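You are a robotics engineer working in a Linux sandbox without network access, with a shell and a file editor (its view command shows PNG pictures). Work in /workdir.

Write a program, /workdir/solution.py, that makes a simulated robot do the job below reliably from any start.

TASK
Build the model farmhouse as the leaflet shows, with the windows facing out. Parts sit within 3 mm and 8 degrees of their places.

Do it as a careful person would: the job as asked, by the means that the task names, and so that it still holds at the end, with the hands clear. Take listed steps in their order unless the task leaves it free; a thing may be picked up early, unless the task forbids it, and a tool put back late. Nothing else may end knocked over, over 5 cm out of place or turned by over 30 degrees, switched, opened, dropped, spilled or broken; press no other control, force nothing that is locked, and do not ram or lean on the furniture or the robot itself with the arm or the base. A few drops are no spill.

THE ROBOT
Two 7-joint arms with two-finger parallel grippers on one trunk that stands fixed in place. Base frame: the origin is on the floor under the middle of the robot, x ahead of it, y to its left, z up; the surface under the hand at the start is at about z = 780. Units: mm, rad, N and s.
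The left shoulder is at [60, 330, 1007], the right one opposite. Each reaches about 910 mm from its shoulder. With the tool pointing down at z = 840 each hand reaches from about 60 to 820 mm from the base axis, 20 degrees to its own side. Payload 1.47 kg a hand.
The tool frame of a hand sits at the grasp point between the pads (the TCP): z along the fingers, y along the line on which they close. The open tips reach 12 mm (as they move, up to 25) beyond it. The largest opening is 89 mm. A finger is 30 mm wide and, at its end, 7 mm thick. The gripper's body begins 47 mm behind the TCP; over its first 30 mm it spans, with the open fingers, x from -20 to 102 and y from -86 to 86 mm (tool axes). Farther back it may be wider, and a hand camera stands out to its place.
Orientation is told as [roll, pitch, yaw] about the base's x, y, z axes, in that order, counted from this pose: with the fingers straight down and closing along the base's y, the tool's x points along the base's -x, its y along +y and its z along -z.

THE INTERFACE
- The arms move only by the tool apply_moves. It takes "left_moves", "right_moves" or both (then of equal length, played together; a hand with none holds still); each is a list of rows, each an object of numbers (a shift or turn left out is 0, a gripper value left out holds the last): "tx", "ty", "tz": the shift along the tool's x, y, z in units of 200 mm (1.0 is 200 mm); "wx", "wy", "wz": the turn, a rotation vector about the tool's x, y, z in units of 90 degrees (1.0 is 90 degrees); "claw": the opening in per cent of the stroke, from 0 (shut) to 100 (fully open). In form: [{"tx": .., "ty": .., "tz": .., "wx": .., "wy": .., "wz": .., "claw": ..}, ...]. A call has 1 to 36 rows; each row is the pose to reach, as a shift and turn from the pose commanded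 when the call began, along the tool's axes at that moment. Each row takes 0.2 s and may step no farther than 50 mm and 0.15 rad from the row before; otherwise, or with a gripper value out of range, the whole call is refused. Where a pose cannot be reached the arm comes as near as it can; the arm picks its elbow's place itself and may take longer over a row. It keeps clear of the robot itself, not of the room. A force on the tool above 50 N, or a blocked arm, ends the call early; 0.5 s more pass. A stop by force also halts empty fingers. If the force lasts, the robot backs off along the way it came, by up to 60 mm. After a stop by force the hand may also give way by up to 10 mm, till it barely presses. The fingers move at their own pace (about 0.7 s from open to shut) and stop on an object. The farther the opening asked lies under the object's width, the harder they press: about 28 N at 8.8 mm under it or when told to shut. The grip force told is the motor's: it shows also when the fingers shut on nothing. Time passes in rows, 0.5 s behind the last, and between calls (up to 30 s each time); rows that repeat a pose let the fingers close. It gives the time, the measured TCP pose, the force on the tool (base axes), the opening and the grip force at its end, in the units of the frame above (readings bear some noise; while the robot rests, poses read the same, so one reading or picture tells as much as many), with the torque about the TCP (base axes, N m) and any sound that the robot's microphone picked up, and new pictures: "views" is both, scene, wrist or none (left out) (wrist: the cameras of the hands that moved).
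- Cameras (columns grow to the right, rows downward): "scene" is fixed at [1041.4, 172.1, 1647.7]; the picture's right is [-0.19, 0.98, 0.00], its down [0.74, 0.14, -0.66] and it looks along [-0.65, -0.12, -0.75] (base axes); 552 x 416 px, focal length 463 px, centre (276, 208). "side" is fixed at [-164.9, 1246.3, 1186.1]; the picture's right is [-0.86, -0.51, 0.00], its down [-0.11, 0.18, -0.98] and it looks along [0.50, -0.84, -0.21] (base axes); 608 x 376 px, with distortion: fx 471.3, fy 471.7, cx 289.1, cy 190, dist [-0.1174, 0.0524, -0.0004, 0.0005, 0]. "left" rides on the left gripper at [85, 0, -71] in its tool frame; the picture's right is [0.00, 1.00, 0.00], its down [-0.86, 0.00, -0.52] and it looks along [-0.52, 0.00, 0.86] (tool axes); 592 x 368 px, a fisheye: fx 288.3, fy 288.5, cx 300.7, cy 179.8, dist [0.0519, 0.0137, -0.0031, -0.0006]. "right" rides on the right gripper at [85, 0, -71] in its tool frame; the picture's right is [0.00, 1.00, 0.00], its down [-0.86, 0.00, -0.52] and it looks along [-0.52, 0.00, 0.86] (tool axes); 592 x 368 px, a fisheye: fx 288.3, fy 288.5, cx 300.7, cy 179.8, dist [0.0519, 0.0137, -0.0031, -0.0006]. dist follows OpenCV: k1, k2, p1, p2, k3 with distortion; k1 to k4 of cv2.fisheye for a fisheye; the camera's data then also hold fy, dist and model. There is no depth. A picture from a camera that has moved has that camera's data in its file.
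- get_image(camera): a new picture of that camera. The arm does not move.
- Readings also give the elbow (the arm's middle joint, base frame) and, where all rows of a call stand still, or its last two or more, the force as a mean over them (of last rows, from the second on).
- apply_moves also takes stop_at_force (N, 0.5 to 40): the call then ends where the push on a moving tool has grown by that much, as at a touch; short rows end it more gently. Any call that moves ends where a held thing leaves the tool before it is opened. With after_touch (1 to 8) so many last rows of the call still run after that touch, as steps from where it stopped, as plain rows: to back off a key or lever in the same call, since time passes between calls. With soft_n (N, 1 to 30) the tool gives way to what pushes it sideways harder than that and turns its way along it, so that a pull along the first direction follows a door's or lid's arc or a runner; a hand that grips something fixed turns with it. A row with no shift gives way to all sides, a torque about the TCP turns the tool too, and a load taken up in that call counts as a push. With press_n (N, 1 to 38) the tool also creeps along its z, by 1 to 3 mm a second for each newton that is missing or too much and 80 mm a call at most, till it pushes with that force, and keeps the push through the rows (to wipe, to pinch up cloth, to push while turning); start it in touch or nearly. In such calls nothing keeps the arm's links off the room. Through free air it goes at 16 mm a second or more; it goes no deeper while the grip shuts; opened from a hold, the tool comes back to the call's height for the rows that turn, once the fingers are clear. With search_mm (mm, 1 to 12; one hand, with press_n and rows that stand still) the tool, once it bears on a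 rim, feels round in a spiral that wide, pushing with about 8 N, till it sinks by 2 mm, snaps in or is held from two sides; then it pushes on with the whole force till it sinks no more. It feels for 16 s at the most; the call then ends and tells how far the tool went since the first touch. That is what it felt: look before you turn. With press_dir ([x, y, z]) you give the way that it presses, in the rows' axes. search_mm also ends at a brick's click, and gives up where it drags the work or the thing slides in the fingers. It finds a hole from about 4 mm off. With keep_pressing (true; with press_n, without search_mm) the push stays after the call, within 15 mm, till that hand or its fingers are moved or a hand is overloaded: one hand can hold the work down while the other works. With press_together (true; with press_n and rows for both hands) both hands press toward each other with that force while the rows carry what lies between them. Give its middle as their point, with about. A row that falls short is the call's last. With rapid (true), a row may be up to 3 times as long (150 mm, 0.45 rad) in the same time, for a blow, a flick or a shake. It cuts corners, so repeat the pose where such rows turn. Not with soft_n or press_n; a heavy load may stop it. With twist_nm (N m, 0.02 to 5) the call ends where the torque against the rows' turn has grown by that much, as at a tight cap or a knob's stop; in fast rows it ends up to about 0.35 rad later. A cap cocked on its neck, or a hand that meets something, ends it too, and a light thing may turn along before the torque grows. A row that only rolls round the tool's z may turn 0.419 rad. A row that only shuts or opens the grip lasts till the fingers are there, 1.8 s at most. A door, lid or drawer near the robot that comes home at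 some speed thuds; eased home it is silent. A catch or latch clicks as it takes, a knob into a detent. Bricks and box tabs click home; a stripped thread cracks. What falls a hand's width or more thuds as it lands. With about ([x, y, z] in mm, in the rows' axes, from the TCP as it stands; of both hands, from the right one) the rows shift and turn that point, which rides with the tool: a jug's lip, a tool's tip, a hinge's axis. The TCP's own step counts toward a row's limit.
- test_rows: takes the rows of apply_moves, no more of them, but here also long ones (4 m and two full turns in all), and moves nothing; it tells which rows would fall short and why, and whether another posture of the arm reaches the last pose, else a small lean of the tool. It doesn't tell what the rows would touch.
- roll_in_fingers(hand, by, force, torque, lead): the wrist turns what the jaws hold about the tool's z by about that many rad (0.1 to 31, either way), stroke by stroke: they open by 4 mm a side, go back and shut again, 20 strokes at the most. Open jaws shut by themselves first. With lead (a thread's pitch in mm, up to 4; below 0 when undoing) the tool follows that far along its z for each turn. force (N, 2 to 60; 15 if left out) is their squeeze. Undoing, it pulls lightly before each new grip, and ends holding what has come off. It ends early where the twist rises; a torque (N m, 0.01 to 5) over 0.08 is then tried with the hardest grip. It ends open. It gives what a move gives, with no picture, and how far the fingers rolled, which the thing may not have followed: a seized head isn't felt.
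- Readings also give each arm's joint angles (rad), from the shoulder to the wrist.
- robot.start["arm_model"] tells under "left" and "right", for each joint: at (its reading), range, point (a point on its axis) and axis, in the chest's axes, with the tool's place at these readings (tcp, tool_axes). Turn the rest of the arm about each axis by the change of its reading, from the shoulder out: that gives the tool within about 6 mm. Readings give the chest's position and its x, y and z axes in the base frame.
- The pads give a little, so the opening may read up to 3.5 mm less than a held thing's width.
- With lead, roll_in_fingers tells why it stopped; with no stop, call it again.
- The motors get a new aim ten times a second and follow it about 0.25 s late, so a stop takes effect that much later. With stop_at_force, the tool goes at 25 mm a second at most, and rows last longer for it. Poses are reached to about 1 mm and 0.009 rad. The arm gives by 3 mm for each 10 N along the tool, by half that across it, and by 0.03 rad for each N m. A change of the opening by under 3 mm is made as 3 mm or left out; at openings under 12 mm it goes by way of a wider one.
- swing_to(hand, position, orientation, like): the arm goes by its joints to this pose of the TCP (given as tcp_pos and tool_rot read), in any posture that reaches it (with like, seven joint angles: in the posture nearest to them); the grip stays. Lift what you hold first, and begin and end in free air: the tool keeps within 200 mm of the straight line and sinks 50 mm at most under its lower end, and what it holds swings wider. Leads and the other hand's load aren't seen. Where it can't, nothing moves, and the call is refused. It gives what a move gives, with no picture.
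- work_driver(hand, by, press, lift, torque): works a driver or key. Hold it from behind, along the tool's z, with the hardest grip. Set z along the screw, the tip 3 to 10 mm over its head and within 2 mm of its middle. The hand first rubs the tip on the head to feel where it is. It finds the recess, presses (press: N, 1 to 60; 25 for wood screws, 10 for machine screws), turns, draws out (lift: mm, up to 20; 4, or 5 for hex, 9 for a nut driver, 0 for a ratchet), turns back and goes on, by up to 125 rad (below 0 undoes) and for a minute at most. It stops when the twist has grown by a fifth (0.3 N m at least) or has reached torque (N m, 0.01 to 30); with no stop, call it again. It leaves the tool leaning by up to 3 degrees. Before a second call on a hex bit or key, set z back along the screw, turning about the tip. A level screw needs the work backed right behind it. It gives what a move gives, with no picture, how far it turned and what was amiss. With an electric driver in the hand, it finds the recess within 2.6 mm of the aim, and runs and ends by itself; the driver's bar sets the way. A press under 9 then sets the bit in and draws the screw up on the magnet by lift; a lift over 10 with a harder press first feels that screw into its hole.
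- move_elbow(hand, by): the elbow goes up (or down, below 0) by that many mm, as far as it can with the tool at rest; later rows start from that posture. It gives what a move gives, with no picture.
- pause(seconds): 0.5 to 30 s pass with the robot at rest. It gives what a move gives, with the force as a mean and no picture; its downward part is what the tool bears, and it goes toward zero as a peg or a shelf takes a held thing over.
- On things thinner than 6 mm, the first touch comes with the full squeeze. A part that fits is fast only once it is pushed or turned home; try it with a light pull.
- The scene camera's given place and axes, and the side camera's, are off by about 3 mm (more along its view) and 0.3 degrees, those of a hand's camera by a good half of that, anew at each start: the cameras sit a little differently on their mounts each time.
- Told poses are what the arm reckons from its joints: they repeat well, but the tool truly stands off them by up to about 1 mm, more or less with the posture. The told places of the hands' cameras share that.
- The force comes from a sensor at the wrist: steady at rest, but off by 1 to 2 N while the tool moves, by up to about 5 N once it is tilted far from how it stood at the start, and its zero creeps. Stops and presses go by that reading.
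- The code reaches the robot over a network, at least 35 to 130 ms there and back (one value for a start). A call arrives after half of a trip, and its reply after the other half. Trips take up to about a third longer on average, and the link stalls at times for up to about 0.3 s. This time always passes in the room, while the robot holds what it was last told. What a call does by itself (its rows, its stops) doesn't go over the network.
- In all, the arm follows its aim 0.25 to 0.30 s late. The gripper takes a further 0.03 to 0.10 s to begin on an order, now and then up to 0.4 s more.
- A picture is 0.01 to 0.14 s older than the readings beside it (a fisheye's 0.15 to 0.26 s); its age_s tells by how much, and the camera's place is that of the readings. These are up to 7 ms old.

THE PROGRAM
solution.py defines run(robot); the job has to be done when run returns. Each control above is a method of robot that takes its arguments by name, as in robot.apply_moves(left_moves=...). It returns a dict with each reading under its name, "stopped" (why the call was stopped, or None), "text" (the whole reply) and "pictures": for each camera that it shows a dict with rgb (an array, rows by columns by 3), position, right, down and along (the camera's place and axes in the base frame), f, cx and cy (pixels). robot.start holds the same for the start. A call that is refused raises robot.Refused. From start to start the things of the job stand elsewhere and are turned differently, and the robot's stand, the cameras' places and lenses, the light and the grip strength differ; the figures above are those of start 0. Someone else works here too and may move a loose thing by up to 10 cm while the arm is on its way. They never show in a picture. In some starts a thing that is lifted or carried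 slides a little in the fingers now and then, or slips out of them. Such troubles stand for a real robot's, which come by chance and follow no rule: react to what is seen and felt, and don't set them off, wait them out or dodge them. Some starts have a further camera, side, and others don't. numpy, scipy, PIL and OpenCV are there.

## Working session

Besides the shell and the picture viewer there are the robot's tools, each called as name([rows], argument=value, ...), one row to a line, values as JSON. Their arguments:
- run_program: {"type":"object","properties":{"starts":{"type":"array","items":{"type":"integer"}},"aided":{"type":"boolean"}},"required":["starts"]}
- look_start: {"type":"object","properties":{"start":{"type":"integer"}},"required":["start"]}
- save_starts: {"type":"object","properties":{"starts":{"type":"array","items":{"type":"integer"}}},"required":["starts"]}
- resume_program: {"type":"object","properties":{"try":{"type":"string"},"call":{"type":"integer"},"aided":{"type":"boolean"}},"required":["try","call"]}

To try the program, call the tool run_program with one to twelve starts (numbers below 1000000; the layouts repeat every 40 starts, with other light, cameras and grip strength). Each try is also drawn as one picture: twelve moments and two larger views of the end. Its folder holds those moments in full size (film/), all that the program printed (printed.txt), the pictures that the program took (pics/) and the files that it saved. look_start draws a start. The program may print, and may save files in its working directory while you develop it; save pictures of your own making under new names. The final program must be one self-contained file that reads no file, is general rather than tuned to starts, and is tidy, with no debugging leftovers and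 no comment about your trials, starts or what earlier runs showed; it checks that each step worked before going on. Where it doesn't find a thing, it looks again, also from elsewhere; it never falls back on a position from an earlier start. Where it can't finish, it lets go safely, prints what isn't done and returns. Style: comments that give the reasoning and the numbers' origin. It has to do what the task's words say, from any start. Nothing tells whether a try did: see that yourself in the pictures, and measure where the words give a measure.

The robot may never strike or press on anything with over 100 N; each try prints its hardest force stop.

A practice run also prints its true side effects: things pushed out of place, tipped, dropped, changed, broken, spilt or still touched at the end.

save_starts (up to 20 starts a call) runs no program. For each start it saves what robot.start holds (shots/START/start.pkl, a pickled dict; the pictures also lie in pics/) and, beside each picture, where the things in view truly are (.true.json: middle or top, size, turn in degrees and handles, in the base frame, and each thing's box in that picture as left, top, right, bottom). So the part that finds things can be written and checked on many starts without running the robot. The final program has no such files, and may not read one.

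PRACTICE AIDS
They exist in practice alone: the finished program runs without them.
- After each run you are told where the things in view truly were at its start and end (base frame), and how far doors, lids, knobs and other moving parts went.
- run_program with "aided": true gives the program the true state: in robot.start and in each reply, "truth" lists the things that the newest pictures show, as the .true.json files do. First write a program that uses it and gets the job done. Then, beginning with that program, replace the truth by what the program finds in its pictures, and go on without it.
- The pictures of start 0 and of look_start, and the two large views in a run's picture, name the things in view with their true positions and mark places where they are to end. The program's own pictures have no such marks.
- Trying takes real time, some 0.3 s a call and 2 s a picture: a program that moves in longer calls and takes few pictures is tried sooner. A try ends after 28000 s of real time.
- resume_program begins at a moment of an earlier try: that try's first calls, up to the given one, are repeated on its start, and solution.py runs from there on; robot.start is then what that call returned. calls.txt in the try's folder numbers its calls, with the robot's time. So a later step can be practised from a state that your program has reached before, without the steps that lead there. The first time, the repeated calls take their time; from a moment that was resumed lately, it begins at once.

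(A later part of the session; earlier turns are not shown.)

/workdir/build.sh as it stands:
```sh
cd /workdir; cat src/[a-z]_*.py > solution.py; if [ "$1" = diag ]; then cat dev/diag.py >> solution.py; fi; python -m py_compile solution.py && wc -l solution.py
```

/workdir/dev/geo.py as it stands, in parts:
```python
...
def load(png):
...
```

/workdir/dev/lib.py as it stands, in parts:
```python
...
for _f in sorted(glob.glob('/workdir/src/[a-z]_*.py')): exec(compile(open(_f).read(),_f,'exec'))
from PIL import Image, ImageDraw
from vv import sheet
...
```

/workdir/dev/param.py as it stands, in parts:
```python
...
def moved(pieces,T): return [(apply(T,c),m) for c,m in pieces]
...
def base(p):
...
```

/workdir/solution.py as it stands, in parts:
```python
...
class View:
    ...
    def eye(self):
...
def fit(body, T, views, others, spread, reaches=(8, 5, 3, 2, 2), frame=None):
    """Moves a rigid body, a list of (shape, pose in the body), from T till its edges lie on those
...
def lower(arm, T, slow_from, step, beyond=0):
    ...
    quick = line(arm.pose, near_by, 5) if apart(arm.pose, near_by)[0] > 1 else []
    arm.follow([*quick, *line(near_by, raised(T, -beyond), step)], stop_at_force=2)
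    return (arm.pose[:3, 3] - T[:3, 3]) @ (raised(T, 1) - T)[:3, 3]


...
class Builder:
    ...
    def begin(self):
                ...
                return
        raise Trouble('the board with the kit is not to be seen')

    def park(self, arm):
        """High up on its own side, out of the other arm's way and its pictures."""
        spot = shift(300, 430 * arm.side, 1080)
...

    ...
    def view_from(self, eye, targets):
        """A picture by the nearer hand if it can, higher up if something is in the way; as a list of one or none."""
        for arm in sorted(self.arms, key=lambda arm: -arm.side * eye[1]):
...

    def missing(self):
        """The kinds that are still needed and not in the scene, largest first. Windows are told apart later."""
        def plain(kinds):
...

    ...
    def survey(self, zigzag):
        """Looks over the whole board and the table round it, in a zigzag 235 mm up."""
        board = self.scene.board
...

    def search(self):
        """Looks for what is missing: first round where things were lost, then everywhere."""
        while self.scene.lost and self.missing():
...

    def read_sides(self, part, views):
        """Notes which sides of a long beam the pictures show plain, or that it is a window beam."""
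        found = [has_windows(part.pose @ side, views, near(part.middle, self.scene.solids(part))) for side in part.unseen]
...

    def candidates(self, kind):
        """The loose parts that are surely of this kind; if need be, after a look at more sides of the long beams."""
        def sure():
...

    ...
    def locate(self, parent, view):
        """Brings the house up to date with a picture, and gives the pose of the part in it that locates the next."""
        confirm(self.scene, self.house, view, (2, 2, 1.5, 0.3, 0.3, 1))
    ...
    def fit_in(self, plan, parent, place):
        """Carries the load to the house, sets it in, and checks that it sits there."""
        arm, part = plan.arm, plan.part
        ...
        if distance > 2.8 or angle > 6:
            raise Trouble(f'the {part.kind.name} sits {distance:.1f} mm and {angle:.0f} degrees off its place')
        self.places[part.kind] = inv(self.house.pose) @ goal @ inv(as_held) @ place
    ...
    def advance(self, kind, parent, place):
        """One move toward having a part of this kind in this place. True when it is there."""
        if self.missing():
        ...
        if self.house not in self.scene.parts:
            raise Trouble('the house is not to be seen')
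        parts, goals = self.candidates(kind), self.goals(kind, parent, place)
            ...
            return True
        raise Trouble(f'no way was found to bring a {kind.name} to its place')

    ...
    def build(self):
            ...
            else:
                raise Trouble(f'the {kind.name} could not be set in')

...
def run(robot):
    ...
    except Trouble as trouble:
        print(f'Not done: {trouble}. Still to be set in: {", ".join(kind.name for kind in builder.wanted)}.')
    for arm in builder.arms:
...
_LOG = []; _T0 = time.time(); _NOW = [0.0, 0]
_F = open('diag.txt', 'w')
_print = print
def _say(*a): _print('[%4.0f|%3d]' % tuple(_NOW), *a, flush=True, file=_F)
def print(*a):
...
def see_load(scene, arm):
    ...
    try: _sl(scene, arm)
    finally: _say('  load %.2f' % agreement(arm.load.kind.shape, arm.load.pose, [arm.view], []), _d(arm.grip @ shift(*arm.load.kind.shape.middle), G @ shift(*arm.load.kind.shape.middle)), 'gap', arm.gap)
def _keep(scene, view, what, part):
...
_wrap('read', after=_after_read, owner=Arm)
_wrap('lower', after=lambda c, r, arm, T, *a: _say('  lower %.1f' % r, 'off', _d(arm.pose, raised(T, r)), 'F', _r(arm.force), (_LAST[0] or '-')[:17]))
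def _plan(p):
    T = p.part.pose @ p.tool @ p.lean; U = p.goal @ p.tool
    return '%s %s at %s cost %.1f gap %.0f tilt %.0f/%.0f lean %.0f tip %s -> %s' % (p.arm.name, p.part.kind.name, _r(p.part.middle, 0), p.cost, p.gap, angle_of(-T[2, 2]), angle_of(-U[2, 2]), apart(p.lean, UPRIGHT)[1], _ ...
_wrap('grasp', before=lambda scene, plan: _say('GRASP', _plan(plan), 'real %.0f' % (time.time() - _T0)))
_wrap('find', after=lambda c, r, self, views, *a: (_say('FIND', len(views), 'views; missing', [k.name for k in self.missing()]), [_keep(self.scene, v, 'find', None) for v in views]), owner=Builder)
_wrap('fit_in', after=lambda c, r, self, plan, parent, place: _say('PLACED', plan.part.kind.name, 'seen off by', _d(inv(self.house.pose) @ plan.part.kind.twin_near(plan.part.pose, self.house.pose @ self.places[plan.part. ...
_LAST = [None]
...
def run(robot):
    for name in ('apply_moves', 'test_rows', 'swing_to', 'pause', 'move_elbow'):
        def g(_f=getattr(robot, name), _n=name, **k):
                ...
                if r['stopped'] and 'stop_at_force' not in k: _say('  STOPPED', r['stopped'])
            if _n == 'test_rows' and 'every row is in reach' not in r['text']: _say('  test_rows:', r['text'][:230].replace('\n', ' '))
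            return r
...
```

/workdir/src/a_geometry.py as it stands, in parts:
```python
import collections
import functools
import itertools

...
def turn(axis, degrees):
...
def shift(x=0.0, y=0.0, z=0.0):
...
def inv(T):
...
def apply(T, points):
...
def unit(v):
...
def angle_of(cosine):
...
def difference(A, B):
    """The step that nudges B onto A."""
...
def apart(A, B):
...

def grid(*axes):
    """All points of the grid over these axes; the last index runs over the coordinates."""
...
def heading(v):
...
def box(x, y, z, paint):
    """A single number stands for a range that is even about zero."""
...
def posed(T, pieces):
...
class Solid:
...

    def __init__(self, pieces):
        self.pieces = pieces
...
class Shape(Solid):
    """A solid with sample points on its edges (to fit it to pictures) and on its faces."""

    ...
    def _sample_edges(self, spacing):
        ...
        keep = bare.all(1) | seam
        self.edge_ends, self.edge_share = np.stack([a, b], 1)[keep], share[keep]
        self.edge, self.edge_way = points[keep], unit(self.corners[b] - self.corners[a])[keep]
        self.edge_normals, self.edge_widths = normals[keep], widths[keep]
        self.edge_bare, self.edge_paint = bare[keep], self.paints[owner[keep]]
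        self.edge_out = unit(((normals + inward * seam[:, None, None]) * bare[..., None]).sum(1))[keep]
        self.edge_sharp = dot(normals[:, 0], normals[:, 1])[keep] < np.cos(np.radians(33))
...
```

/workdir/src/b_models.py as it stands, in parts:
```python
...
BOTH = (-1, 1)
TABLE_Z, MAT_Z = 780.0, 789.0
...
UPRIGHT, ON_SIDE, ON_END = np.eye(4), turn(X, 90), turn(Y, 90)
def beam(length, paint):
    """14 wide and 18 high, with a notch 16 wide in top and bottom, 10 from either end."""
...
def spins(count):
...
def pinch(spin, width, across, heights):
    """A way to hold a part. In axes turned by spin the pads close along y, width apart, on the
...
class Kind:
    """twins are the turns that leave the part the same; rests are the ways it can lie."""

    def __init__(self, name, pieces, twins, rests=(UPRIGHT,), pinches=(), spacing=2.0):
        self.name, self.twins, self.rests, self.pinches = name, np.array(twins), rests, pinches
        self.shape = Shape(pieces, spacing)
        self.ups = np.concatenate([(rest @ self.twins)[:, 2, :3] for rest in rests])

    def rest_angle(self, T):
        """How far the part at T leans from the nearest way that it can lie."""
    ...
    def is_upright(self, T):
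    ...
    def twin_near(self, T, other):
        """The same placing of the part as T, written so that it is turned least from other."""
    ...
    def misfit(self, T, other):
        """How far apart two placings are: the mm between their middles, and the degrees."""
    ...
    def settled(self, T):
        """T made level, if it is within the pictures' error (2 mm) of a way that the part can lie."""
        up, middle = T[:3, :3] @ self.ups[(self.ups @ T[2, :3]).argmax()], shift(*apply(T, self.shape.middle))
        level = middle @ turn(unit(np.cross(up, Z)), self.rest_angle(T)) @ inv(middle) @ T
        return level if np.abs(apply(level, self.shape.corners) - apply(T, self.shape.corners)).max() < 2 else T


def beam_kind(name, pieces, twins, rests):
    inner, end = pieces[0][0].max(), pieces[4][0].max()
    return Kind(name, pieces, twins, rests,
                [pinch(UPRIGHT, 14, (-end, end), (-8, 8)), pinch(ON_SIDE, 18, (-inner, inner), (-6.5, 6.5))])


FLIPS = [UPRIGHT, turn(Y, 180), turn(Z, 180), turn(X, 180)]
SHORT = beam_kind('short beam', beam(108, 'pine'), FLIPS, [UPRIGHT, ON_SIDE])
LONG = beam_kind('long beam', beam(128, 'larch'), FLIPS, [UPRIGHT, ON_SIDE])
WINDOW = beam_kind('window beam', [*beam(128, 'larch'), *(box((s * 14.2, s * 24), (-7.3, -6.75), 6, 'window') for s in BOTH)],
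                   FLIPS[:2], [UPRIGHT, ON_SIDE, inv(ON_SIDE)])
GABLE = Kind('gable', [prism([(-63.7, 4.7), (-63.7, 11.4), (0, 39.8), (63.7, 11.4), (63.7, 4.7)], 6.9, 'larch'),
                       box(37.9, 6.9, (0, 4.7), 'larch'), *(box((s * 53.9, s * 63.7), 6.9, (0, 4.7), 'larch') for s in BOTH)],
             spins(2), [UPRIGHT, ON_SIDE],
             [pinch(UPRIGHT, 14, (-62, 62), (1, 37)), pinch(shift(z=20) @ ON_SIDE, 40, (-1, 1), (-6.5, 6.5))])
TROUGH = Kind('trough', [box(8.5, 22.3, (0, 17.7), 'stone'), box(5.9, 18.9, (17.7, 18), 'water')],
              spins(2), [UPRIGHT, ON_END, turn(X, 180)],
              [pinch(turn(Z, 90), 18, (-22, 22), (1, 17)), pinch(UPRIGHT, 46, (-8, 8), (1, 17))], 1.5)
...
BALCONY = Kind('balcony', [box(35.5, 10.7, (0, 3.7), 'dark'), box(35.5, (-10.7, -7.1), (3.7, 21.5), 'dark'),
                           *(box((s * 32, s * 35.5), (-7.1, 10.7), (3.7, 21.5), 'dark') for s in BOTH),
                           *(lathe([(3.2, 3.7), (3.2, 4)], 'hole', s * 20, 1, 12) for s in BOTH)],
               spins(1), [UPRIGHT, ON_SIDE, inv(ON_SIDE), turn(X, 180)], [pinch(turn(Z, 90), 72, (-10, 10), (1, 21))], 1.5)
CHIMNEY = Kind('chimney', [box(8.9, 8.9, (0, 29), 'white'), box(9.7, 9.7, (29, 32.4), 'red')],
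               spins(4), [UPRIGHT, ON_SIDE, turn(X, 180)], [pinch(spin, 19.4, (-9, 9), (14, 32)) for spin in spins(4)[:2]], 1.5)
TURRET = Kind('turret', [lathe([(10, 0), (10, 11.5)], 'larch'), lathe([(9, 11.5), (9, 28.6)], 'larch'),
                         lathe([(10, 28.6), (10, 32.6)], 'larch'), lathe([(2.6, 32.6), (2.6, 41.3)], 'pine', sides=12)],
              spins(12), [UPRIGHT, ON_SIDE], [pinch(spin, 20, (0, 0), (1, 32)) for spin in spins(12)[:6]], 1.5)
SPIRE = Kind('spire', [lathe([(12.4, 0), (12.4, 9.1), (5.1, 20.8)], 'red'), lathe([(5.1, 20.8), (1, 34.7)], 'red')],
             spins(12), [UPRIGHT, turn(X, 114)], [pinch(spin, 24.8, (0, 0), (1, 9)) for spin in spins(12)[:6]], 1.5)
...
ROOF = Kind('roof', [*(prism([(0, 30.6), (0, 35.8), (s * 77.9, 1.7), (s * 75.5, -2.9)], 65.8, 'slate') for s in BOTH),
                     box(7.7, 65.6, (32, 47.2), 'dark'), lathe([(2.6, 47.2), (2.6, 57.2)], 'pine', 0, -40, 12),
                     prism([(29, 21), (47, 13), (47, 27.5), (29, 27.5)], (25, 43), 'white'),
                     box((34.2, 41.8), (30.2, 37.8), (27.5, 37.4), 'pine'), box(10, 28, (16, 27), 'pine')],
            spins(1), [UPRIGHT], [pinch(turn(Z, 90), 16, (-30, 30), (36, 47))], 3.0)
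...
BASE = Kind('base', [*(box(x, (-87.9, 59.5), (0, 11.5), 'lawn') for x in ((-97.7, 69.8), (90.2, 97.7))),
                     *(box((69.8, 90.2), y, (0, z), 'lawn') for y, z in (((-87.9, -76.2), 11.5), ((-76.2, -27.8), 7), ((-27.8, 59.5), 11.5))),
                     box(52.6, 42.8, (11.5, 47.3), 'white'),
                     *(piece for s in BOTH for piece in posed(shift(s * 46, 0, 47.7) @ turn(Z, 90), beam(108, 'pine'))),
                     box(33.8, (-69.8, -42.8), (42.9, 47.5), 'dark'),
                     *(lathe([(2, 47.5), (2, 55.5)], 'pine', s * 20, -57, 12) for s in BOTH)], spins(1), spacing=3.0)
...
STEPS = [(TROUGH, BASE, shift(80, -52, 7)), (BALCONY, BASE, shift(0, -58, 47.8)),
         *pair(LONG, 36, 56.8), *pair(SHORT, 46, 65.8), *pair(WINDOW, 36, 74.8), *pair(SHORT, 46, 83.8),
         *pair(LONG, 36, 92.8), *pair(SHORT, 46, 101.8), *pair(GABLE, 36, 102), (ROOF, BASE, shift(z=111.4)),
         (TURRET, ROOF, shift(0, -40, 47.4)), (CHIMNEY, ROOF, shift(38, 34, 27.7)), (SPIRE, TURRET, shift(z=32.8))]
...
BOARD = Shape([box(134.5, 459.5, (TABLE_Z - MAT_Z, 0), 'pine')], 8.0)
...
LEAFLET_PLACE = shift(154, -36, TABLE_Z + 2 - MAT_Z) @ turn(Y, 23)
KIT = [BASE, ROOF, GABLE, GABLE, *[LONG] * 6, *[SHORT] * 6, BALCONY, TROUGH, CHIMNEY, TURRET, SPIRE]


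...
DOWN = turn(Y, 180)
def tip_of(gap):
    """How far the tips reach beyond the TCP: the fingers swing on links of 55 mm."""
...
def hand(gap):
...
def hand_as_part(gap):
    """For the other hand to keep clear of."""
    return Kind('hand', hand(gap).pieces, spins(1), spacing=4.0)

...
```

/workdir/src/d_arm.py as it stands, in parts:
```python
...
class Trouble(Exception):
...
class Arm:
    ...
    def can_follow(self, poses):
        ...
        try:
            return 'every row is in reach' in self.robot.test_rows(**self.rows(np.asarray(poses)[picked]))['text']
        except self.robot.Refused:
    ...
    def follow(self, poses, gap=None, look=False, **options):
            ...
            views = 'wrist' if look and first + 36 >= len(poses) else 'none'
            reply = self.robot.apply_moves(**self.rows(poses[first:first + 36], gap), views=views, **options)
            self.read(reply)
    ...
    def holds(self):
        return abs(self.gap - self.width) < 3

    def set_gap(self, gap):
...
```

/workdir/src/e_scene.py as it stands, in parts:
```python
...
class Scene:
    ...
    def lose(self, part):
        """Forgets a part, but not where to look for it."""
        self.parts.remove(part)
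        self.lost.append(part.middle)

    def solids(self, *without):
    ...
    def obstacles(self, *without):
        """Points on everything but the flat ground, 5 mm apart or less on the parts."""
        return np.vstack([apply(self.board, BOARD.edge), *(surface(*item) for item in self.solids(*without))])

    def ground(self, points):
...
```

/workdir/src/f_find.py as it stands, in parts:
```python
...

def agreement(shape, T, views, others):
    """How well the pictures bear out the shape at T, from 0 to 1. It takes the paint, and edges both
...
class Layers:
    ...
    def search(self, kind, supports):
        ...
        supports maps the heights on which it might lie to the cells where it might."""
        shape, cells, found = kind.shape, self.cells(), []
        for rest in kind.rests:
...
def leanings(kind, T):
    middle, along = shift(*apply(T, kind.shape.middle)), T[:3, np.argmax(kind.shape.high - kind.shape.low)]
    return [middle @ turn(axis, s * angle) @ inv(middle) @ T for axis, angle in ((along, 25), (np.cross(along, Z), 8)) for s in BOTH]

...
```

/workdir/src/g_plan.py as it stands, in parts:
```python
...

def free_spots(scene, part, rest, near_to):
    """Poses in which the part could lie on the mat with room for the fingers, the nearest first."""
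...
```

```bash
cd /workdir && python - <<'E'
import re
def sub(path, old, new, count=1):
    s=open(path).read(); assert s.count(old)>=1, (path, old[:60]); open(path,'w').write(s.replace(old,new,count))
# geometry: unused attributes
sub('src/a_geometry.py', "        self.edge_ends, self.edge_share = np.stack([a, b], 1)[keep], share[keep]\n", "")
sub('src/a_geometry.py', "        self.edge_normals, self.edge_widths = normals[keep], widths[keep]\n        self.edge_bare, self.edge_paint = bare[keep], self.paints[owner[keep]]\n",
    "        self.edge_normals, self.edge_widths, self.edge_bare = normals[keep], widths[keep], bare[keep]\n")
sub('src/a_geometry.py', "def grid(*axes):", '''def about(point, R):
    """The turn R, made about a point."""
    return shift(*point) @ R @ shift(*-np.asarray(point))


def grid(*axes):''')
# models
sub('src/b_models.py', '''    """twins are the turns that leave the part the same; rests are the ways it can lie."""

    def __init__(self, name, pieces, twins, rests=(UPRIGHT,), pinches=(), spacing=2.0):
        self.name, self.twins, self.rests, self.pinches = name, np.array(twins), rests, pinches
        self.shape = Shape(pieces, spacing)
''','''    """twins are the turns that leave the part the same; rests are the ways it can lie. sought is
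    the shape by which it is searched for, if that is not its own."""

    def __init__(self, name, pieces, twins, rests=(UPRIGHT,), pinches=(), spacing=2.0, sought=None):
        self.name, self.twins, self.rests, self.pinches = name, np.array(twins), rests, pinches
        self.shape = Shape(pieces, spacing)
        self.sought = sought or self.shape
''')
sub('src/b_models.py', '''        up, middle = T[:3, :3] @ self.ups[(self.ups @ T[2, :3]).argmax()], shift(*apply(T, self.shape.middle))
        level = middle @ turn(unit(np.cross(up, Z)), self.rest_angle(T)) @ inv(middle) @ T
''','''        up = T[:3, :3] @ self.ups[(self.ups @ T[2, :3]).argmax()]
        level = about(apply(T, self.shape.middle), turn(unit(np.cross(up, Z)), self.rest_angle(T))) @ T
''')
sub('src/b_models.py', '''def beam_kind(name, pieces, twins, rests):
    inner, end = pieces[0][0].max(), pieces[4][0].max()
    return Kind(name, pieces, twins, rests,
                [pinch(UPRIGHT, 14, (-end, end), (-8, 8)), pinch(ON_SIDE, 18, (-inner, inner), (-6.5, 6.5))])


FLIPS = [UPRIGHT, turn(Y, 180), turn(Z, 180), turn(X, 180)]
SHORT = beam_kind('short beam', beam(108, 'pine'), FLIPS, [UPRIGHT, ON_SIDE])
LONG = beam_kind('long beam', beam(128, 'larch'), FLIPS, [UPRIGHT, ON_SIDE])
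WINDOW = beam_kind('window beam', [*beam(128, 'larch'), *(box((s * 14.2, s * 24), (-7.3, -6.75), 6, 'window') for s in BOTH)],
                   FLIPS[:2], [UPRIGHT, ON_SIDE, inv(ON_SIDE)])
''','''FLIPS = [UPRIGHT, turn(Y, 180), turn(Z, 180), turn(X, 180)]
SHORT = Kind('short beam', beam(108, 'pine'), FLIPS, [UPRIGHT, ON_SIDE],
             [pinch(UPRIGHT, 14, (-53.5, 53.5), (-8, 8)), pinch(ON_SIDE, 18, (-28, 28), (-6.5, 6.5))])
LONG = Kind('long beam', beam(128, 'larch'), FLIPS, [UPRIGHT, ON_SIDE],
            [pinch(UPRIGHT, 14, (-63.5, 63.5), (-8, 8)), pinch(ON_SIDE, 18, (-38, 38), (-6.5, 6.5))])
# The windows stand 1.3 mm proud, so a pad has to lie on one of them fully or the beam sits askew.
WINDOW = Kind('window beam', [*beam(128, 'larch'), *(box((s * 14.2, s * 24), (-7.3, -6.75), 6, 'window') for s in BOTH)],
              FLIPS[:2], [UPRIGHT, ON_SIDE, inv(ON_SIDE)],
              [*(pinch(shift(s * 19, -0.65), 15.3, (-5, 5), (-8, 8)) for s in BOTH), LONG.pinches[1]])
''')
sub('src/b_models.py', '''    """For the other hand to keep clear of."""
    return Kind('hand', hand(gap).pieces, spins(1), spacing=4.0)''','''    """For the other hand to keep clear of; 3 mm wider, since either arm may truly stand 1 mm off."""
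    return Kind('hand', [(corners + 3 * np.sign(corners) * X, paint) for corners, paint in hand(gap).pieces], spins(1), spacing=4.0)''')
sub('src/b_models.py', "KIT = [BASE, ROOF, GABLE, GABLE, *[LONG] * 6, *[SHORT] * 6, BALCONY, TROUGH, CHIMNEY, TURRET, SPIRE]\n", "")
sub('dev/lib.py', "from PIL import", "KIT = [BASE, ROOF, GABLE, GABLE, *[LONG] * 6, *[SHORT] * 6, BALCONY, TROUGH, CHIMNEY, TURRET, SPIRE]\nfrom PIL import")
# arm
sub('src/d_arm.py', "        return abs(self.gap - self.width) < 3\n", '''        """Empty fingers close to 6 mm under the load's width."""
        return self.gap > self.width - 3
''')
# scene
sub('src/e_scene.py', '''        """Forgets a part, but not where to look for it."""
        self.parts.remove(part)
        self.lost.append(part.middle)
''','''        """The part's pose now only tells where to look for it."""
        if part in self.parts:
            self.parts.remove(part)
            self.lost.append(part)

    def regain(self, part):
        if part in self.lost:
            self.lost.remove(part)
            self.parts.append(part)
''')
sub('src/e_scene.py', '''        """Points on everything but the flat ground, 5 mm apart or less on the parts."""
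        return np.vstack([apply(self.board, BOARD.edge), *(surface(*item) for item in self.solids(*without))])
''','''        """Points on everything but the flat ground, 5 mm apart or less on the parts. A lost part
        may stand anywhere within 100 mm of its last place, so it gets a lid that wide."""
        lids = [grid(*[np.arange(-1, 1.01, 0.07) * (100 + p.kind.shape.radius)] * 2, MAT_Z + p.kind.shape.high[2]).reshape(-1, 3)
                + p.middle * [1, 1, 0] for p in self.lost]
        return np.vstack([apply(self.board, BOARD.edge), *lids, *(surface(*item) for item in self.solids(*without))])
''')
# find
sub('src/f_find.py', "shape, cells, found = kind.shape, self.cells(), []", "shape, cells, found = kind.sought, self.cells(), []")
sub('src/f_find.py', '''    middle, along = shift(*apply(T, kind.shape.middle)), T[:3, np.argmax(kind.shape.high - kind.shape.low)]
    return [middle @ turn(axis, s * angle) @ inv(middle) @ T for''','''    middle, along = apply(T, kind.shape.middle), T[:3, np.argmax(kind.shape.high - kind.shape.low)]
    return [about(middle, turn(axis, s * angle)) @ T for''')
# plan
sub('src/g_plan.py', '''def free_spots(scene, part, rest, near_to):''','''def pickups(scene, arm, part):
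    """Plans that only lift the part, the easiest first, each clearly unlike those before."""
    tools, widths, flaws = grasps(part.kind)
    cost = flaws + awkwardness(scene, arm, part.pose @ tools, widths)
    others, own, given = scene.obstacles(part), surface(part.kind.shape, part.pose), []
    for k in np.argsort(cost)[:np.isfinite(cost).sum()]:
        if all(apart(tools[k], T)[0] > 10 or apart(tools[k], T)[1] > 20 for T in given):
            gap, tight = opening(scene, part.pose @ tools[k], widths[k], others, own)
            if gap:
                given.append(tools[k])
                yield Plan(cost[k] + tight, arm, part, tools[k], UPRIGHT, widths[k], gap, None)


@contextlib.contextmanager
def offered(scene, part, tool, grip, gap):
    """The scene as it is while a hand at this tool pose holds the part out for the other."""
    holder, before = Part(hand_as_part(round(gap)), tool), part.pose
    scene.parts.append(holder)
    part.pose = tool @ grip
    try:
        yield
    finally:
        scene.parts.remove(holder)
        part.pose = before


def plan_offer(scene, giver, taker, part, goals, bound):
    """A plan to hold the part out so that the other hand can take it on to one of the goals. Each
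    hand leans inward by 45 degrees, which gives the quarter turn that no single grasp can make."""
    best = None
    for plan in itertools.islice(pickups(scene, giver, part), 16):
        for spin in spins(2):
            tool = shift(400, 0, 1000) @ turn(X, -45 * giver.side) @ spin @ DOWN
            cost = plan.cost + 2.5 * giver.strain(tool)
            if cost < bound and giver.strain(tool) < 1 and scene.room(giver, tool, plan.gap, scene.obstacles(part)) > 40:
                with offered(scene, part, tool, inv(plan.tool), plan.width):
                    onward = plan_carry(scene, taker, part, goals, bound - cost)
                if onward:
                    bound = cost + onward.cost
                    best = plan._replace(cost=bound, goal=tool @ inv(plan.tool))
    return best


def both_ways(kind, T):
    """All poses in which the part fills the same patch of the mat as at T."""
    poses = [about(apply(T, kind.shape.middle), spin) @ T @ twin for spin in spins(2) for twin in kind.twins]
    return np.array([U for k, U in enumerate(poses) if all(apart(U, V)[1] > 1 for V in poses[:k])])


def free_spots(scene, part, rest, near_to):''')
sub('src/a_geometry.py', "import collections\n", "import collections\nimport contextlib\n")
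E
cat > src/h_handle.py <<'E'


# ----------------------------------------------------------------------------------------------
# Taking a part and setting it down.
# ----------------------------------------------------------------------------------------------
# Shutting 6 mm under a part's width grips with about 20 N, some thirty times the roof's weight.
SQUEEZE = 6
# The longest pins and notches engage over 10 mm.
ENTRY = 12
# A beam that catches at one end stands 4.5 mm too high there, so half of that at its middle.
SEATED = 1.9
# How far a part on the ground, one in a hand, and the house may be from where they are thought to be (see fit).
ON_GROUND, IN_AIR, STANDING = (3, 3, 1, 1, 1, 3), (2, 2, 2, 1.5, 1.5, 1.5), (2, 2, 1.5, 0.3, 0.3, 1)


def go(scene, arm, goal, gap=None):
    """Takes the hand to the goal, and gives the picture from there."""
    if not scene.travel(arm, goal, gap, look=True):
        arm.refused.append(goal)
        raise Trouble(f'the {arm.name} arm has no way to where it is needed')
    return arm.view


def move(arm, goal, step=15, look=False):
    """A short straight move that is known to be free."""
    stopped = arm.follow(line(arm.pose, goal, step), look=look)
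    if stopped:
        raise Trouble(f'the {arm.name} arm was stopped ({stopped})')
    return arm.view


def lower(arm, T, start, step, beyond=0):
    """From start mm above T, goes down to T and a little beyond, till it feels a touch; gives how far
    above T it ended. A stop takes 0.25 s, in which rows of 1 mm add 4 N and rows of 2.5 mm add 10 N.
    The joints stick by up to 0.5 mm; that drops out if the move before this one went down too."""
    top = raised(T, start)
    arm.follow([*line(arm.pose, top, 5), top, *line(top, raised(T, -beyond), step)], stop_at_force=2)
    return (arm.pose[:3, 3] - T[:3, 3]) @ (raised(T, 1) - T)[:3, 3]


def confirm(scene, part, view, spread=ON_GROUND):
    """Brings the part's pose up to date with a new picture. If it is not there, it counts as lost."""
    score, T = refine(part.kind, part.pose, [view], scene.solids(part), spread)
    if score < SEEN:
        scene.lose(part)
        raise Trouble(f'the {part.kind.name} is no longer where it was')
    part.pose = T


def grasp(scene, plan, spread=ON_GROUND):
    """Shuts the fingers on the part where it is."""
    arm, part, expected = plan.arm, plan.part, plan.part.pose
    confirm(scene, part, go(scene, arm, stand_off(arm, part.pose @ plan.tool @ plan.lean), plan.gap), spread)
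    part.pose = part.kind.settled(part.pose)
    distance, angle = part.kind.misfit(part.pose, expected)
    if distance > 4 or angle > 6:
        raise Trouble(f'the {part.kind.name} lies {distance:.0f} mm and {angle:.0f} degrees from where it was')
    T = part.pose @ plan.tool @ plan.lean
    move(arm, raised(T, 30), 8)
    short = lower(arm, T, 25, 2.5)
    # An early touch, as on a pad of paper beside the part, does no harm if the pads still reach over it.
    tip = apply(arm.pose, [0, 0, tip_of(plan.width)])
    if short > 1.5 and not (short < 9 and apply(part.pose, part.kind.shape.corners)[:, 2].max() > tip[2] + 3.5):
        scene.lose(part)
        raise Trouble(f'the fingers met something {short:.0f} mm above their grip on the {part.kind.name}')
    # The fingers centre the part between them; in their plane it stays where it lay.
    x, _, z = (inv(T) @ arm.pose)[:3, 3]
    arm.set_gap(plan.width - SQUEEZE)
    arm.load, arm.grip, arm.width = part, inv(T @ shift(x, 0, z) @ inv(plan.lean)) @ part.pose, plan.width
    if abs(arm.gap - plan.width) > 3:
        arm.load = None
        arm.set_gap(plan.gap)
        scene.lose(part)
        raise Trouble(f'the fingers missed the {part.kind.name}')


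def see_load(arm):
    """Measures how the load sits in the fingers; False if the picture does not tell. It can only slide and
    turn in the plane of the pads, and now and then it does, so the fit is also begun from several such slides."""
    shape, pads = arm.load.kind.shape, shift(z=tip_of(arm.width) - 7)

    def fitted(slide, spread, reaches):
        start = arm.pose @ pads @ slide @ inv(pads) @ arm.grip
        T = fit([(shape, UPRIGHT)], start, [arm.view], [], np.array(spread), reaches, arm.pose @ pads)
        return agreement(shape, T, [arm.view], []), T

    if not arm.holds():
        raise Trouble(f'the {arm.load.kind.name} has left the fingers')
    score, T = fitted(UPRIGHT, (1, 0.4, 1, 0.3, 1.5, 0.3), (4, 3, 2, 2))
    slid = max((fitted(shift(x, 0, z) @ turn(Y, angle), (3, 0.4, 3, 0.3, 6, 0.3), (7, 5, 3, 2, 2))
                for x, z, angle in itertools.product((0, -6, 6), (0, 5), (0, -12, 12))), key=first)
    if slid[0] > 1.6 * score:
        score, T = slid
    if score > SEEN / 2:
        arm.load.pose, arm.grip = T, inv(arm.pose) @ T
    return score > SEEN / 2


def release_gap(scene, arm, goal):
    """The opening for letting go of the load at the goal; None if the hand has no room there."""
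    return opening(scene, goal @ inv(arm.grip), arm.width, scene.obstacles(arm.load), surface(arm.load.kind.shape, goal), 1)[0]


def release(arm, gap):
    """Lets go and backs off; gives the picture from there."""
    arm.load = None
    arm.set_gap(gap)
    move(arm, raised(arm.pose, HOVER / 2), 8)
    return move(arm, stand_off(arm, raised(arm.pose, -HOVER / 2)), look=True)


def set_down(scene, arm, goal):
    """Lays the load on the mat. If it is not clear how it hangs, that is done by feel from higher up."""
    part = arm.load
    go(scene, arm, stand_off(arm, goal @ inv(arm.grip)))
    known = see_load(arm)
    gap = release_gap(scene, arm, goal) or arm.width + 8
    if known:
        move(arm, raised(goal @ inv(arm.grip), 25), 8)
    short = lower(arm, goal @ inv(arm.grip), 6 if known else HOVER, 1.2, 4)
    if known and short > 4:
        raise Trouble(f'something lies where the {part.kind.name} was to be set down')
    part.pose = part.kind.settled(part.pose)
    confirm(scene, part, release(arm, gap))
    part.pose = part.kind.settled(part.pose)


def insert(scene, arm, locate):
    """Sets the load into the house. locate gives its goal from a picture. The goal and the load are
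    measured in the same picture, so that the errors of arm and camera drop out."""
    def aim():
        if not see_load(arm):
            raise Trouble(f'it is not clear how the {name} sits in the fingers')
        goal = locate(arm.view)
        gap = release_gap(scene, arm, goal)
        if gap is None:
            raise Trouble(f'the fingers have no room to set the {name} in as they hold it')
        return goal, goal @ inv(arm.grip), gap

    name = arm.load.kind.name
    # The play is 1 mm each way and nothing is chamfered. After a catch, feel round in steps of a little less.
    offsets = sorted(0.85 * grid(range(-2, 3), range(-2, 3), 0).reshape(-1, 3), key=np.linalg.norm)
    _, T, _ = aim()
    for count in (9, 13, 25):
        move(arm, raised(T, ENTRY + 10), 8, look=True)
        goal, T, gap = aim()
        move(arm, raised(T, ENTRY), 5)
        height = ENTRY
        for offset in offsets[:count]:
            height = lower(arm, shift(*goal[:3, :3] @ offset) @ T, min(height + 2.5, ENTRY), 1, 3)
            if not arm.holds():
                raise Trouble(f'the {name} has left the fingers')
            if height < SEATED:
                return release(arm, gap)
    raise Trouble(f'the {name} catches on the way into its place')
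E
cat > src/i_job.py <<'E'


# ----------------------------------------------------------------------------------------------
# The job.
# ----------------------------------------------------------------------------------------------
class Builder:
    def __init__(self, robot):
        self.arms = [Arm(robot, name) for name in ('left', 'right')]
        self.scene = None
        # What is built so far counts as one part with the base. Of the parts that locate others, the places are kept.
        self.house, self.places = Part(BASE, None), {BASE: UPRIGHT}
        self.wanted = [kind for kind, _, _ in STEPS]

    def other(self, arm):
        return self.arms[arm is self.arms[0]]

    # Looking ------------------------------------------------------------------------------------
    def begin(self):
        """Finds the board, from the start poses or else from others as high up, and then the parts."""
        for x, yaw in ((None, 0), (350, 90), (450, 180)):
            for arm in self.arms if x else ():
                arm.follow(line(arm.pose, shift(x, 300 * arm.side, 1150) @ turn(Z, yaw * arm.side) @ DOWN), look=True)
            board = find_board([arm.view for arm in self.arms])
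            if board is not None:
                self.scene = Scene(board)
                for arm in self.arms:
                    arm.cast = mat_tone(arm.view, board)
                return
        raise Trouble('the board with the kit is not to be seen')

    def park(self, arm):
        """High up on its own side, out of the other arm's way and its pictures."""
        spot = shift(300, 430 * arm.side, 1080)
        if apart(arm.pose, spot)[0] > 30:
            poses = spot @ np.array(spins(12)) @ DOWN
            order = np.argsort(3 * arm.strain(poses) + np.abs(arm.posture(poses)[2] - arm.roll) / 180)
            any(self.scene.travel(arm, T) for T in poses[order[:4]])

    def view_from(self, eye, targets):
        """A picture by the nearer hand if it can, higher up if something is in the way; as a list of one or none."""
        for arm in sorted(self.arms, key=lambda arm: -arm.side * eye[1]):
            self.park(self.other(arm))
            for higher in (0, 60, 120):
                view = self.scene.look(arm, eye + higher * Z, targets)
                if view:
                    return [view]
        return []

    def missing(self):
        """The kinds that are still needed and not in the scene, largest first. Windows are told apart later."""
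        lacking = (collections.Counter(map(plain, [self.house.kind, *self.wanted]))
                   - collections.Counter(plain(part.kind) for part in self.scene.parts))
        return sorted(lacking.elements(), key=lambda kind: -kind.shape.radius)

    def find(self, views, low, high):
        """Looks in the pictures for the lost parts at their last places, then for all that is missing between two corners."""
        scene = self.scene
        for part in list(scene.lost):
            score, T = refine(part.kind, part.pose, views, scene.solids())
            if plain(part.kind) in self.missing() and score > FOUND and overlap(part.kind.shape, T, scene.solids()) < 0.1:
                part.pose = part.kind.settled(T)
                scene.regain(part)
        detect(scene, views, self.missing(), low, high)
        self.house = next((part for part in scene.parts if part.kind is self.house.kind), self.house)
        scene.lost = [part for part in scene.lost if plain(part.kind) in self.missing()]
        for part in scene.parts:
            self.read_sides(part, views)

    def survey(self, zigzag):
        """Looks over the whole board and the table round it, in a zigzag 235 mm up."""
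        scene, board = self.scene, self.scene.board
        field = apply(board, grid(np.linspace(-140, 190, 8), np.linspace(-540, 540, 25), 0).reshape(-1, 3))
        eyes = [apply(board, [(-80, 90)[(k + zigzag) % 2], y, 235]) for k, y in enumerate(np.linspace(-490, 490, 12))]
        views = [view for eye in sorted(eyes, key=lambda eye: (eye[1] > 0, abs(eye[1])))
                 for view in self.view_from(eye, field[np.linalg.norm(field - eye, axis=1) < 340])]
        # Whatever the pictures no longer show in its place has been moved.
        for part in [part for part in scene.parts if all(part is not arm.load for arm in self.arms)]:
            if refine(part.kind, part.pose, views, scene.solids(part))[0] < SEEN:
                scene.lose(part)
        self.find(views, board[:3, 3] - [170, 580, 0], board[:3, 3] + [250, 580, 0])

    def search(self):
        """Looks for what is missing: first round where things were lost, then everywhere."""
        for part in list(self.scene.lost):
            if part in self.scene.lost:
                centre = np.array([*part.middle[:2], MAT_Z])
                targets = centre + grid(*[np.linspace(-110, 110, 7)] * 2, 0).reshape(-1, 3)
                views = [view for way in ([-90, 0, 215], [50, 90, 215], [50, -90, 215]) for view in self.view_from(centre + way, targets)]
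                self.find(views, centre - 150, centre + 150)
        for zigzag in (0, 1):
            if self.missing():
                self.survey(zigzag)
        # The others are low, or these pictures would have shown them.
        self.scene.lost = [part for part in self.scene.lost if part is self.house]

    def read_sides(self, part, views):
        """Notes which sides of a long beam the pictures show plain, or that it is a window beam."""
        found = [has_windows(part.pose @ side, views, near(part.middle, self.scene.solids(part))) for side in part.unseen]
        if any(found):
            part.kind, part.pose, part.unseen = WINDOW, part.pose @ part.unseen[found.index(True)], []
        else:
            part.unseen = [side for side, windows in zip(part.unseen, found) if windows is None]

    def candidates(self, kind):
        """The loose parts that are surely of this kind; if need be, after a look at more sides of the long beams."""
        def sure():
            windows_known = sum(part.kind is WINDOW for part in self.scene.parts) >= self.wanted.count(WINDOW)
            return [part for part in self.scene.parts if part.kind is kind and (windows_known or not part.unseen)]

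        for part in [part for part in self.scene.parts if part.unseen and plain(kind) is LONG]:
            for side, (out, up) in itertools.product(part.unseen, ((110, 170), (75, 150))):
                normal = -(part.pose @ side)[:3, 1]
                if not sure() and any(side is other for other in part.unseen) and normal[2] > -0.3:
                    self.read_sides(part, self.view_from(part.middle + out * normal * [1, 1, 0] + up * Z, part.middle[None]))
        return sure()

    def track(self, parent, view):
        """Brings the house up to date with a picture, and gives the pose of the part in it that locates the next."""
        loose = self.scene.solids(self.house)
        self.house.pose = refine(self.house.kind, self.house.pose, [view], loose, STANDING)[1]
        T = self.house.pose @ self.places[parent]
        if parent is not BASE:
            # That part has 1 mm of play itself, and may have been nudged.
            T = fit([(parent.shape, UPRIGHT)], T, [view], near(T[:3, 3], loose), np.array([1, 1, 0.2, 0.3, 0.3, 0.6]), (3, 2, 2))
        return T

    # Planning -----------------------------------------------------------------------------------
    def goals(self, kind, parent, place):
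        return self.house.pose @ self.places[parent] @ place @ kind.twins

    def best_plan(self, parts, goals, bound=np.inf, askew=(0,)):
        best = None
        for part, arm, angle in itertools.product(parts, self.arms, askew):
            # Changing hands takes a few seconds.
            change = 0.5 * (arm.pose[2, 3] > self.other(arm).pose[2, 3])
            plan = plan_carry(self.scene, arm, part, goals, bound - change, angle)
            if plan:
                best, bound = plan._replace(cost=plan.cost + change), plan.cost + change
        return best

    def spots(self, part, rest, count):
        """Free places on the mat, between the house and where both arms reach well."""
        return list(itertools.islice(free_spots(self.scene, part, rest, (self.house.middle + [400, 0, 0]) / 2), count))

    def spot_poses(self, part, rest, count):
        return np.reshape([T for spot in self.spots(part, rest, count) for T in both_ways(part.kind, spot)], (-1, 4, 4))

    def plan_stage(self, part, goals, bound, askew=(0,), rest=UPRIGHT):
        """A plan that lays the part on the mat, from where it goes to the goals for less than bound."""
        best, start = None, part.pose
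        for spot in self.spots(part, rest, 12):
            part.pose = spot
            onward = self.best_plan([part], goals, bound)
            part.pose = start
            plan = onward and self.best_plan([part], both_ways(part.kind, spot), 3 * (bound - onward.cost), askew)
            if plan:
                best, bound = plan, onward.cost + plan.cost / 3
                if bound < 2:
                    break
        return best

    # Carrying -----------------------------------------------------------------------------------
    def take(self, plan):
        self.park(self.other(plan.arm))
        grasp(self.scene, plan)
        move(plan.arm, stand_off(plan.arm, plan.arm.pose))

    def shift_part(self, plan):
        """Carries out a plan that ends on the mat, if there is one."""
        if plan:
            self.take(plan)
            set_down(self.scene, plan.arm, plan.goal)
        return bool(plan)

    def hand_over(self, part):
        """Stands the part upright on the mat by passing it from hand to hand. False if that cannot be done."""
        scene, goals, plan = self.scene, self.spot_poses(part, UPRIGHT, 4), None
        for arm in self.arms:
            plan = plan_offer(scene, arm, self.other(arm), part, goals, plan.cost if plan else 40) or plan
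        if not plan:
            return False
        giver, taker = plan.arm, self.other(plan.arm)
        self.take(plan)
        go(scene, giver, plan.goal @ inv(plan.tool))
        see_load(giver)
        with offered(scene, part, giver.pose, giver.grip, giver.gap):
            onward = plan_carry(scene, taker, part, goals)
            if not onward:
                raise Trouble(f'the {taker.name} hand cannot take the {part.kind.name} as it is held out')
            grasp(scene, onward, IN_AIR)
        release(giver, giver.width + 8)
        with offered(scene, part, taker.pose, taker.grip, taker.gap):
            self.park(giver)
        set_down(scene, taker, onward.goal)
        return True

    def put_down(self, arm):
        """Lays the load on the mat any way that its grip allows, upright if it can."""
        part = arm.load
        self.park(self.other(arm))
        for rest in (*part.kind.rests, DOWN @ arm.grip):
            goals = self.spot_poses(part, rest, 12)
            costs = awkwardness(self.scene, arm, goals @ inv(arm.grip), np.full(len(goals), arm.width)) + np.linspace(0, 2, len(goals))
            for goal in goals[np.argsort(costs)[:np.isfinite(costs).sum()]]:
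                if release_gap(self.scene, arm, goal):
                    return set_down(self.scene, arm, goal)
        raise Trouble(f'there is no place to lay the {part.kind.name} down')

    def ease(self, part, goals):
        """Does one thing that helps with a part that cannot be carried to the goals as it lies. False if nothing does."""
        upright, askew = part.kind.is_upright(part.pose), (0, -10, 10)
        if self.shift_part(self.plan_stage(part, goals, 30)) or not upright and self.hand_over(part):
            return True
        if self.shift_part(self.plan_stage(part, goals, 30, askew[1:])):
            return True
        # A part that lies on its head needs two quarter turns; one that is hard to reach is brought nearer as it lies.
        for rest in () if upright else part.kind.rests[1:]:
            if self.shift_part(self.best_plan([part], self.spot_poses(part, rest, 4), askew=askew)):
                return True
        own = surface(part.kind.shape, part.pose)
        gaps = {other: clearances(other.kind.shape, other.pose, own, 45).min() for other in self.scene.parts
                if other not in (part, self.house)}
        return any(self.shift_part(self.best_plan([other], self.spot_poses(other, rest, 4), askew=askew))
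                   for other in sorted(gaps, key=gaps.get) if gaps[other] < 45 for rest in other.kind.rests)

    def approach(self, arm, T):
        """Brings the hand above T and makes sure that the house is still there. A large load
        hides it and shades it, so if need be the hand steps aside for a second look."""
        above = stand_off(arm, T)
        for aside in (0, 80):
            view = go(self.scene, arm, shift(z=aside / 2) @ above @ shift(x=-aside))
            score, pose = refine(self.house.kind, self.house.pose, [view], self.scene.solids(self.house), STANDING)
            if score > FOUND:
                self.house.pose = pose
                return go(self.scene, arm, above) if aside else view
        self.scene.lose(self.house)
        raise Trouble('the house is no longer where it was')

    def fit_in(self, plan, parent, place):
        """Carries the load to the house, sets it in, and checks that it sits there."""
        arm, part = plan.arm, plan.part
        as_held = place @ part.kind.twins[np.argmin([apart(plan.goal, T)[1] for T in self.goals(part.kind, parent, place)])]
        self.approach(arm, plan.goal @ inv(arm.grip))
        view = insert(self.scene, arm, lambda view: self.track(parent, view) @ as_held)
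        goal = self.track(parent, view) @ as_held
        confirm(self.scene, part, view, (2, 2, 0.5, 1.5, 1.5, 3))
        distance, angle = part.kind.misfit(part.pose, goal)
        if distance > 2.8 or angle > 6:
            raise Trouble(f'the {part.kind.name} sits {distance:.1f} mm and {angle:.0f} degrees off its place')
        self.places[part.kind] = inv(self.house.pose) @ goal @ inv(as_held) @ place
        pieces = self.house.kind.shape.pieces + posed(self.places[part.kind], part.kind.shape.pieces)
        self.house.kind = Kind('house', pieces, spins(1), spacing=3.0, sought=BASE.shape)
        self.scene.parts.remove(part)
        self.wanted.remove(part.kind)

    def advance(self, kind, parent, place):
        """One move toward having a part of this kind in this place. True when it is there."""
        if self.scene.lost or all(plain(part.kind) is not plain(kind) for part in self.scene.parts) or self.house.pose is None:
            self.search()
        if self.house not in self.scene.parts:
            raise Trouble('the house is not to be seen')
        for arm in self.arms:
            if arm.load:
                self.put_down(arm)
        parts, goals = self.candidates(kind), self.goals(kind, parent, place)
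        direct = self.best_plan(parts, goals)
        # A grasp that costs over 4 is a poor one to fit a part with, so rather take it anew from a better place.
        if direct and (direct.cost < 4 or not any(self.shift_part(self.plan_stage(part, goals, direct.cost - 1)) for part in parts)):
            self.take(direct)
            self.fit_in(direct, parent, place)
            return True
        # A long beam that lies on its side may be lying on windows.
        doubtful = [part for part in self.scene.parts if part.unseen and plain(kind) is LONG and part not in parts]
        if not direct and not any(self.ease(part, goals) for part in parts + doubtful):
            self.search()
            raise Trouble(f'no way was found to bring a {kind.name} to its place')
        return False

    def back_off(self):
        """After trouble: notes what has left the fingers, and lifts the hands clear."""
        for arm in self.arms:
            if arm.load and arm.holds():
                self.scene.regain(arm.load)
            elif arm.load:
                self.scene.lose(arm.load)
                arm.load = None
                arm.set_gap(arm.width + 8)
        for arm, _ in itertools.product(self.arms, range(4)):
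            if self.scene.room(arm, arm.pose, arm.gap, self.scene.obstacles(arm.load)) < 20:
                arm.follow(line(arm.pose, stand_off(arm, arm.pose), 8))

    def build(self):
        self.begin()
        for kind, parent, place in STEPS:
            for _ in range(12):
                try:
                    if self.advance(kind, parent, place):
                        break
                except Trouble as trouble:
                    print(trouble)
                    self.back_off()
            else:
                raise Trouble(f'the {kind.name} could not be set in')

    def finish(self):
        """Leaves both hands empty and clear of everything."""
        for arm in self.arms if self.scene else ():
            try:
                if arm.load:
                    self.put_down(arm)
                self.park(arm)
            except Trouble as trouble:
                print(trouble)
                self.back_off()


def plain(kind):
    return LONG if kind is WINDOW else kind


def run(robot):
    cv2.setNumThreads(1)
    builder = Builder(robot)
    try:
        builder.build()
    except Trouble as trouble:
        print(f'Not done: {trouble}. Still to be set in: {", ".join(kind.name for kind in builder.wanted)}.')
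    builder.finish()
E
cat > dev/diag.py <<'E'


# ---- practice diagnostics (never part of the final file) ----
import pickle, time, sys, traceback
_LOG = []; _PECKS = []; _T0 = time.time(); _NOW = [0.0, 0]
_F = open('diag.txt', 'w')
_print = print
def _say(*a): _print('[%4.0f|%3d]' % tuple(_NOW), *a, flush=True, file=_F)
def print(*a):
    _say('!!', *a); _print('[%d]' % _NOW[1], *a)
def _r(v, n=1): return ' '.join('%.*f' % (n, x) for x in np.ravel(v))
def _d(A, B):
    s = difference(A, B); return _r(s[:3]) + ' / ' + _r(np.degrees(s[3:]))
def _wrap(name, before=None, after=None, owner=None):
    space = globals() if owner is None else None
    f = space[name] if space else getattr(owner, name)
    def g(*a, **k):
        c = before(*a, **k) if before else None
        r = f(*a, **k)
        if after: after(c, r, *a, **k)
        return r
    if space: space[name] = g
    else: setattr(owner, name, g)
_SC = [0]; _B = [None]; _GOAL = [None]
_wrap('agreement', after=lambda c, r, *a, **k: _SC.__setitem__(0, r))
_wrap('__init__', after=lambda c, r, self, robot: _B.__setitem__(0, self), owner=Builder)
_conf = confirm
def confirm(scene, part, view, *a):
    P = part.pose; _keep(view, 'confirm', part)
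    try: _conf(scene, part, view, *a)
    finally: _say('  confirm', part.kind.name, '%.2f' % _SC[0], _d(part.pose @ shift(*part.kind.shape.middle), P @ shift(*part.kind.shape.middle)))
_sl = see_load
def see_load(arm):
    G = arm.grip; _keep(arm.view, 'load', arm.load)
    try: return _sl(arm)
    finally: _say('  load %.2f' % agreement(arm.load.kind.shape, arm.load.pose, [arm.view], []), _d(arm.grip @ shift(*arm.load.kind.shape.middle), G @ shift(*arm.load.kind.shape.middle)), 'gap', arm.gap)
def _before_track(self, parent, view):
    _keep(view, 'track', self.house); return self.house.pose, self.house.pose @ self.places[parent]
_wrap('track', before=_before_track, after=lambda c, r, self, parent, view: _say('  track %.2f' % _SC[0], _d(self.house.pose, c[0]), *(() if parent is BASE else ('parent', _d(r, self.house.pose @ self.places[parent])))), owner=Builder)
def _keep(view, what, part):
    scene = _B[0].scene
    _LOG.append(dict(call=_NOW[1], what=what, pic=view._pic, pose=view.pose, cast=view.cast, hand=[(view._gap, T) for _, T in view.blockers], board=scene.board, step=20 - len(_B[0].wanted),
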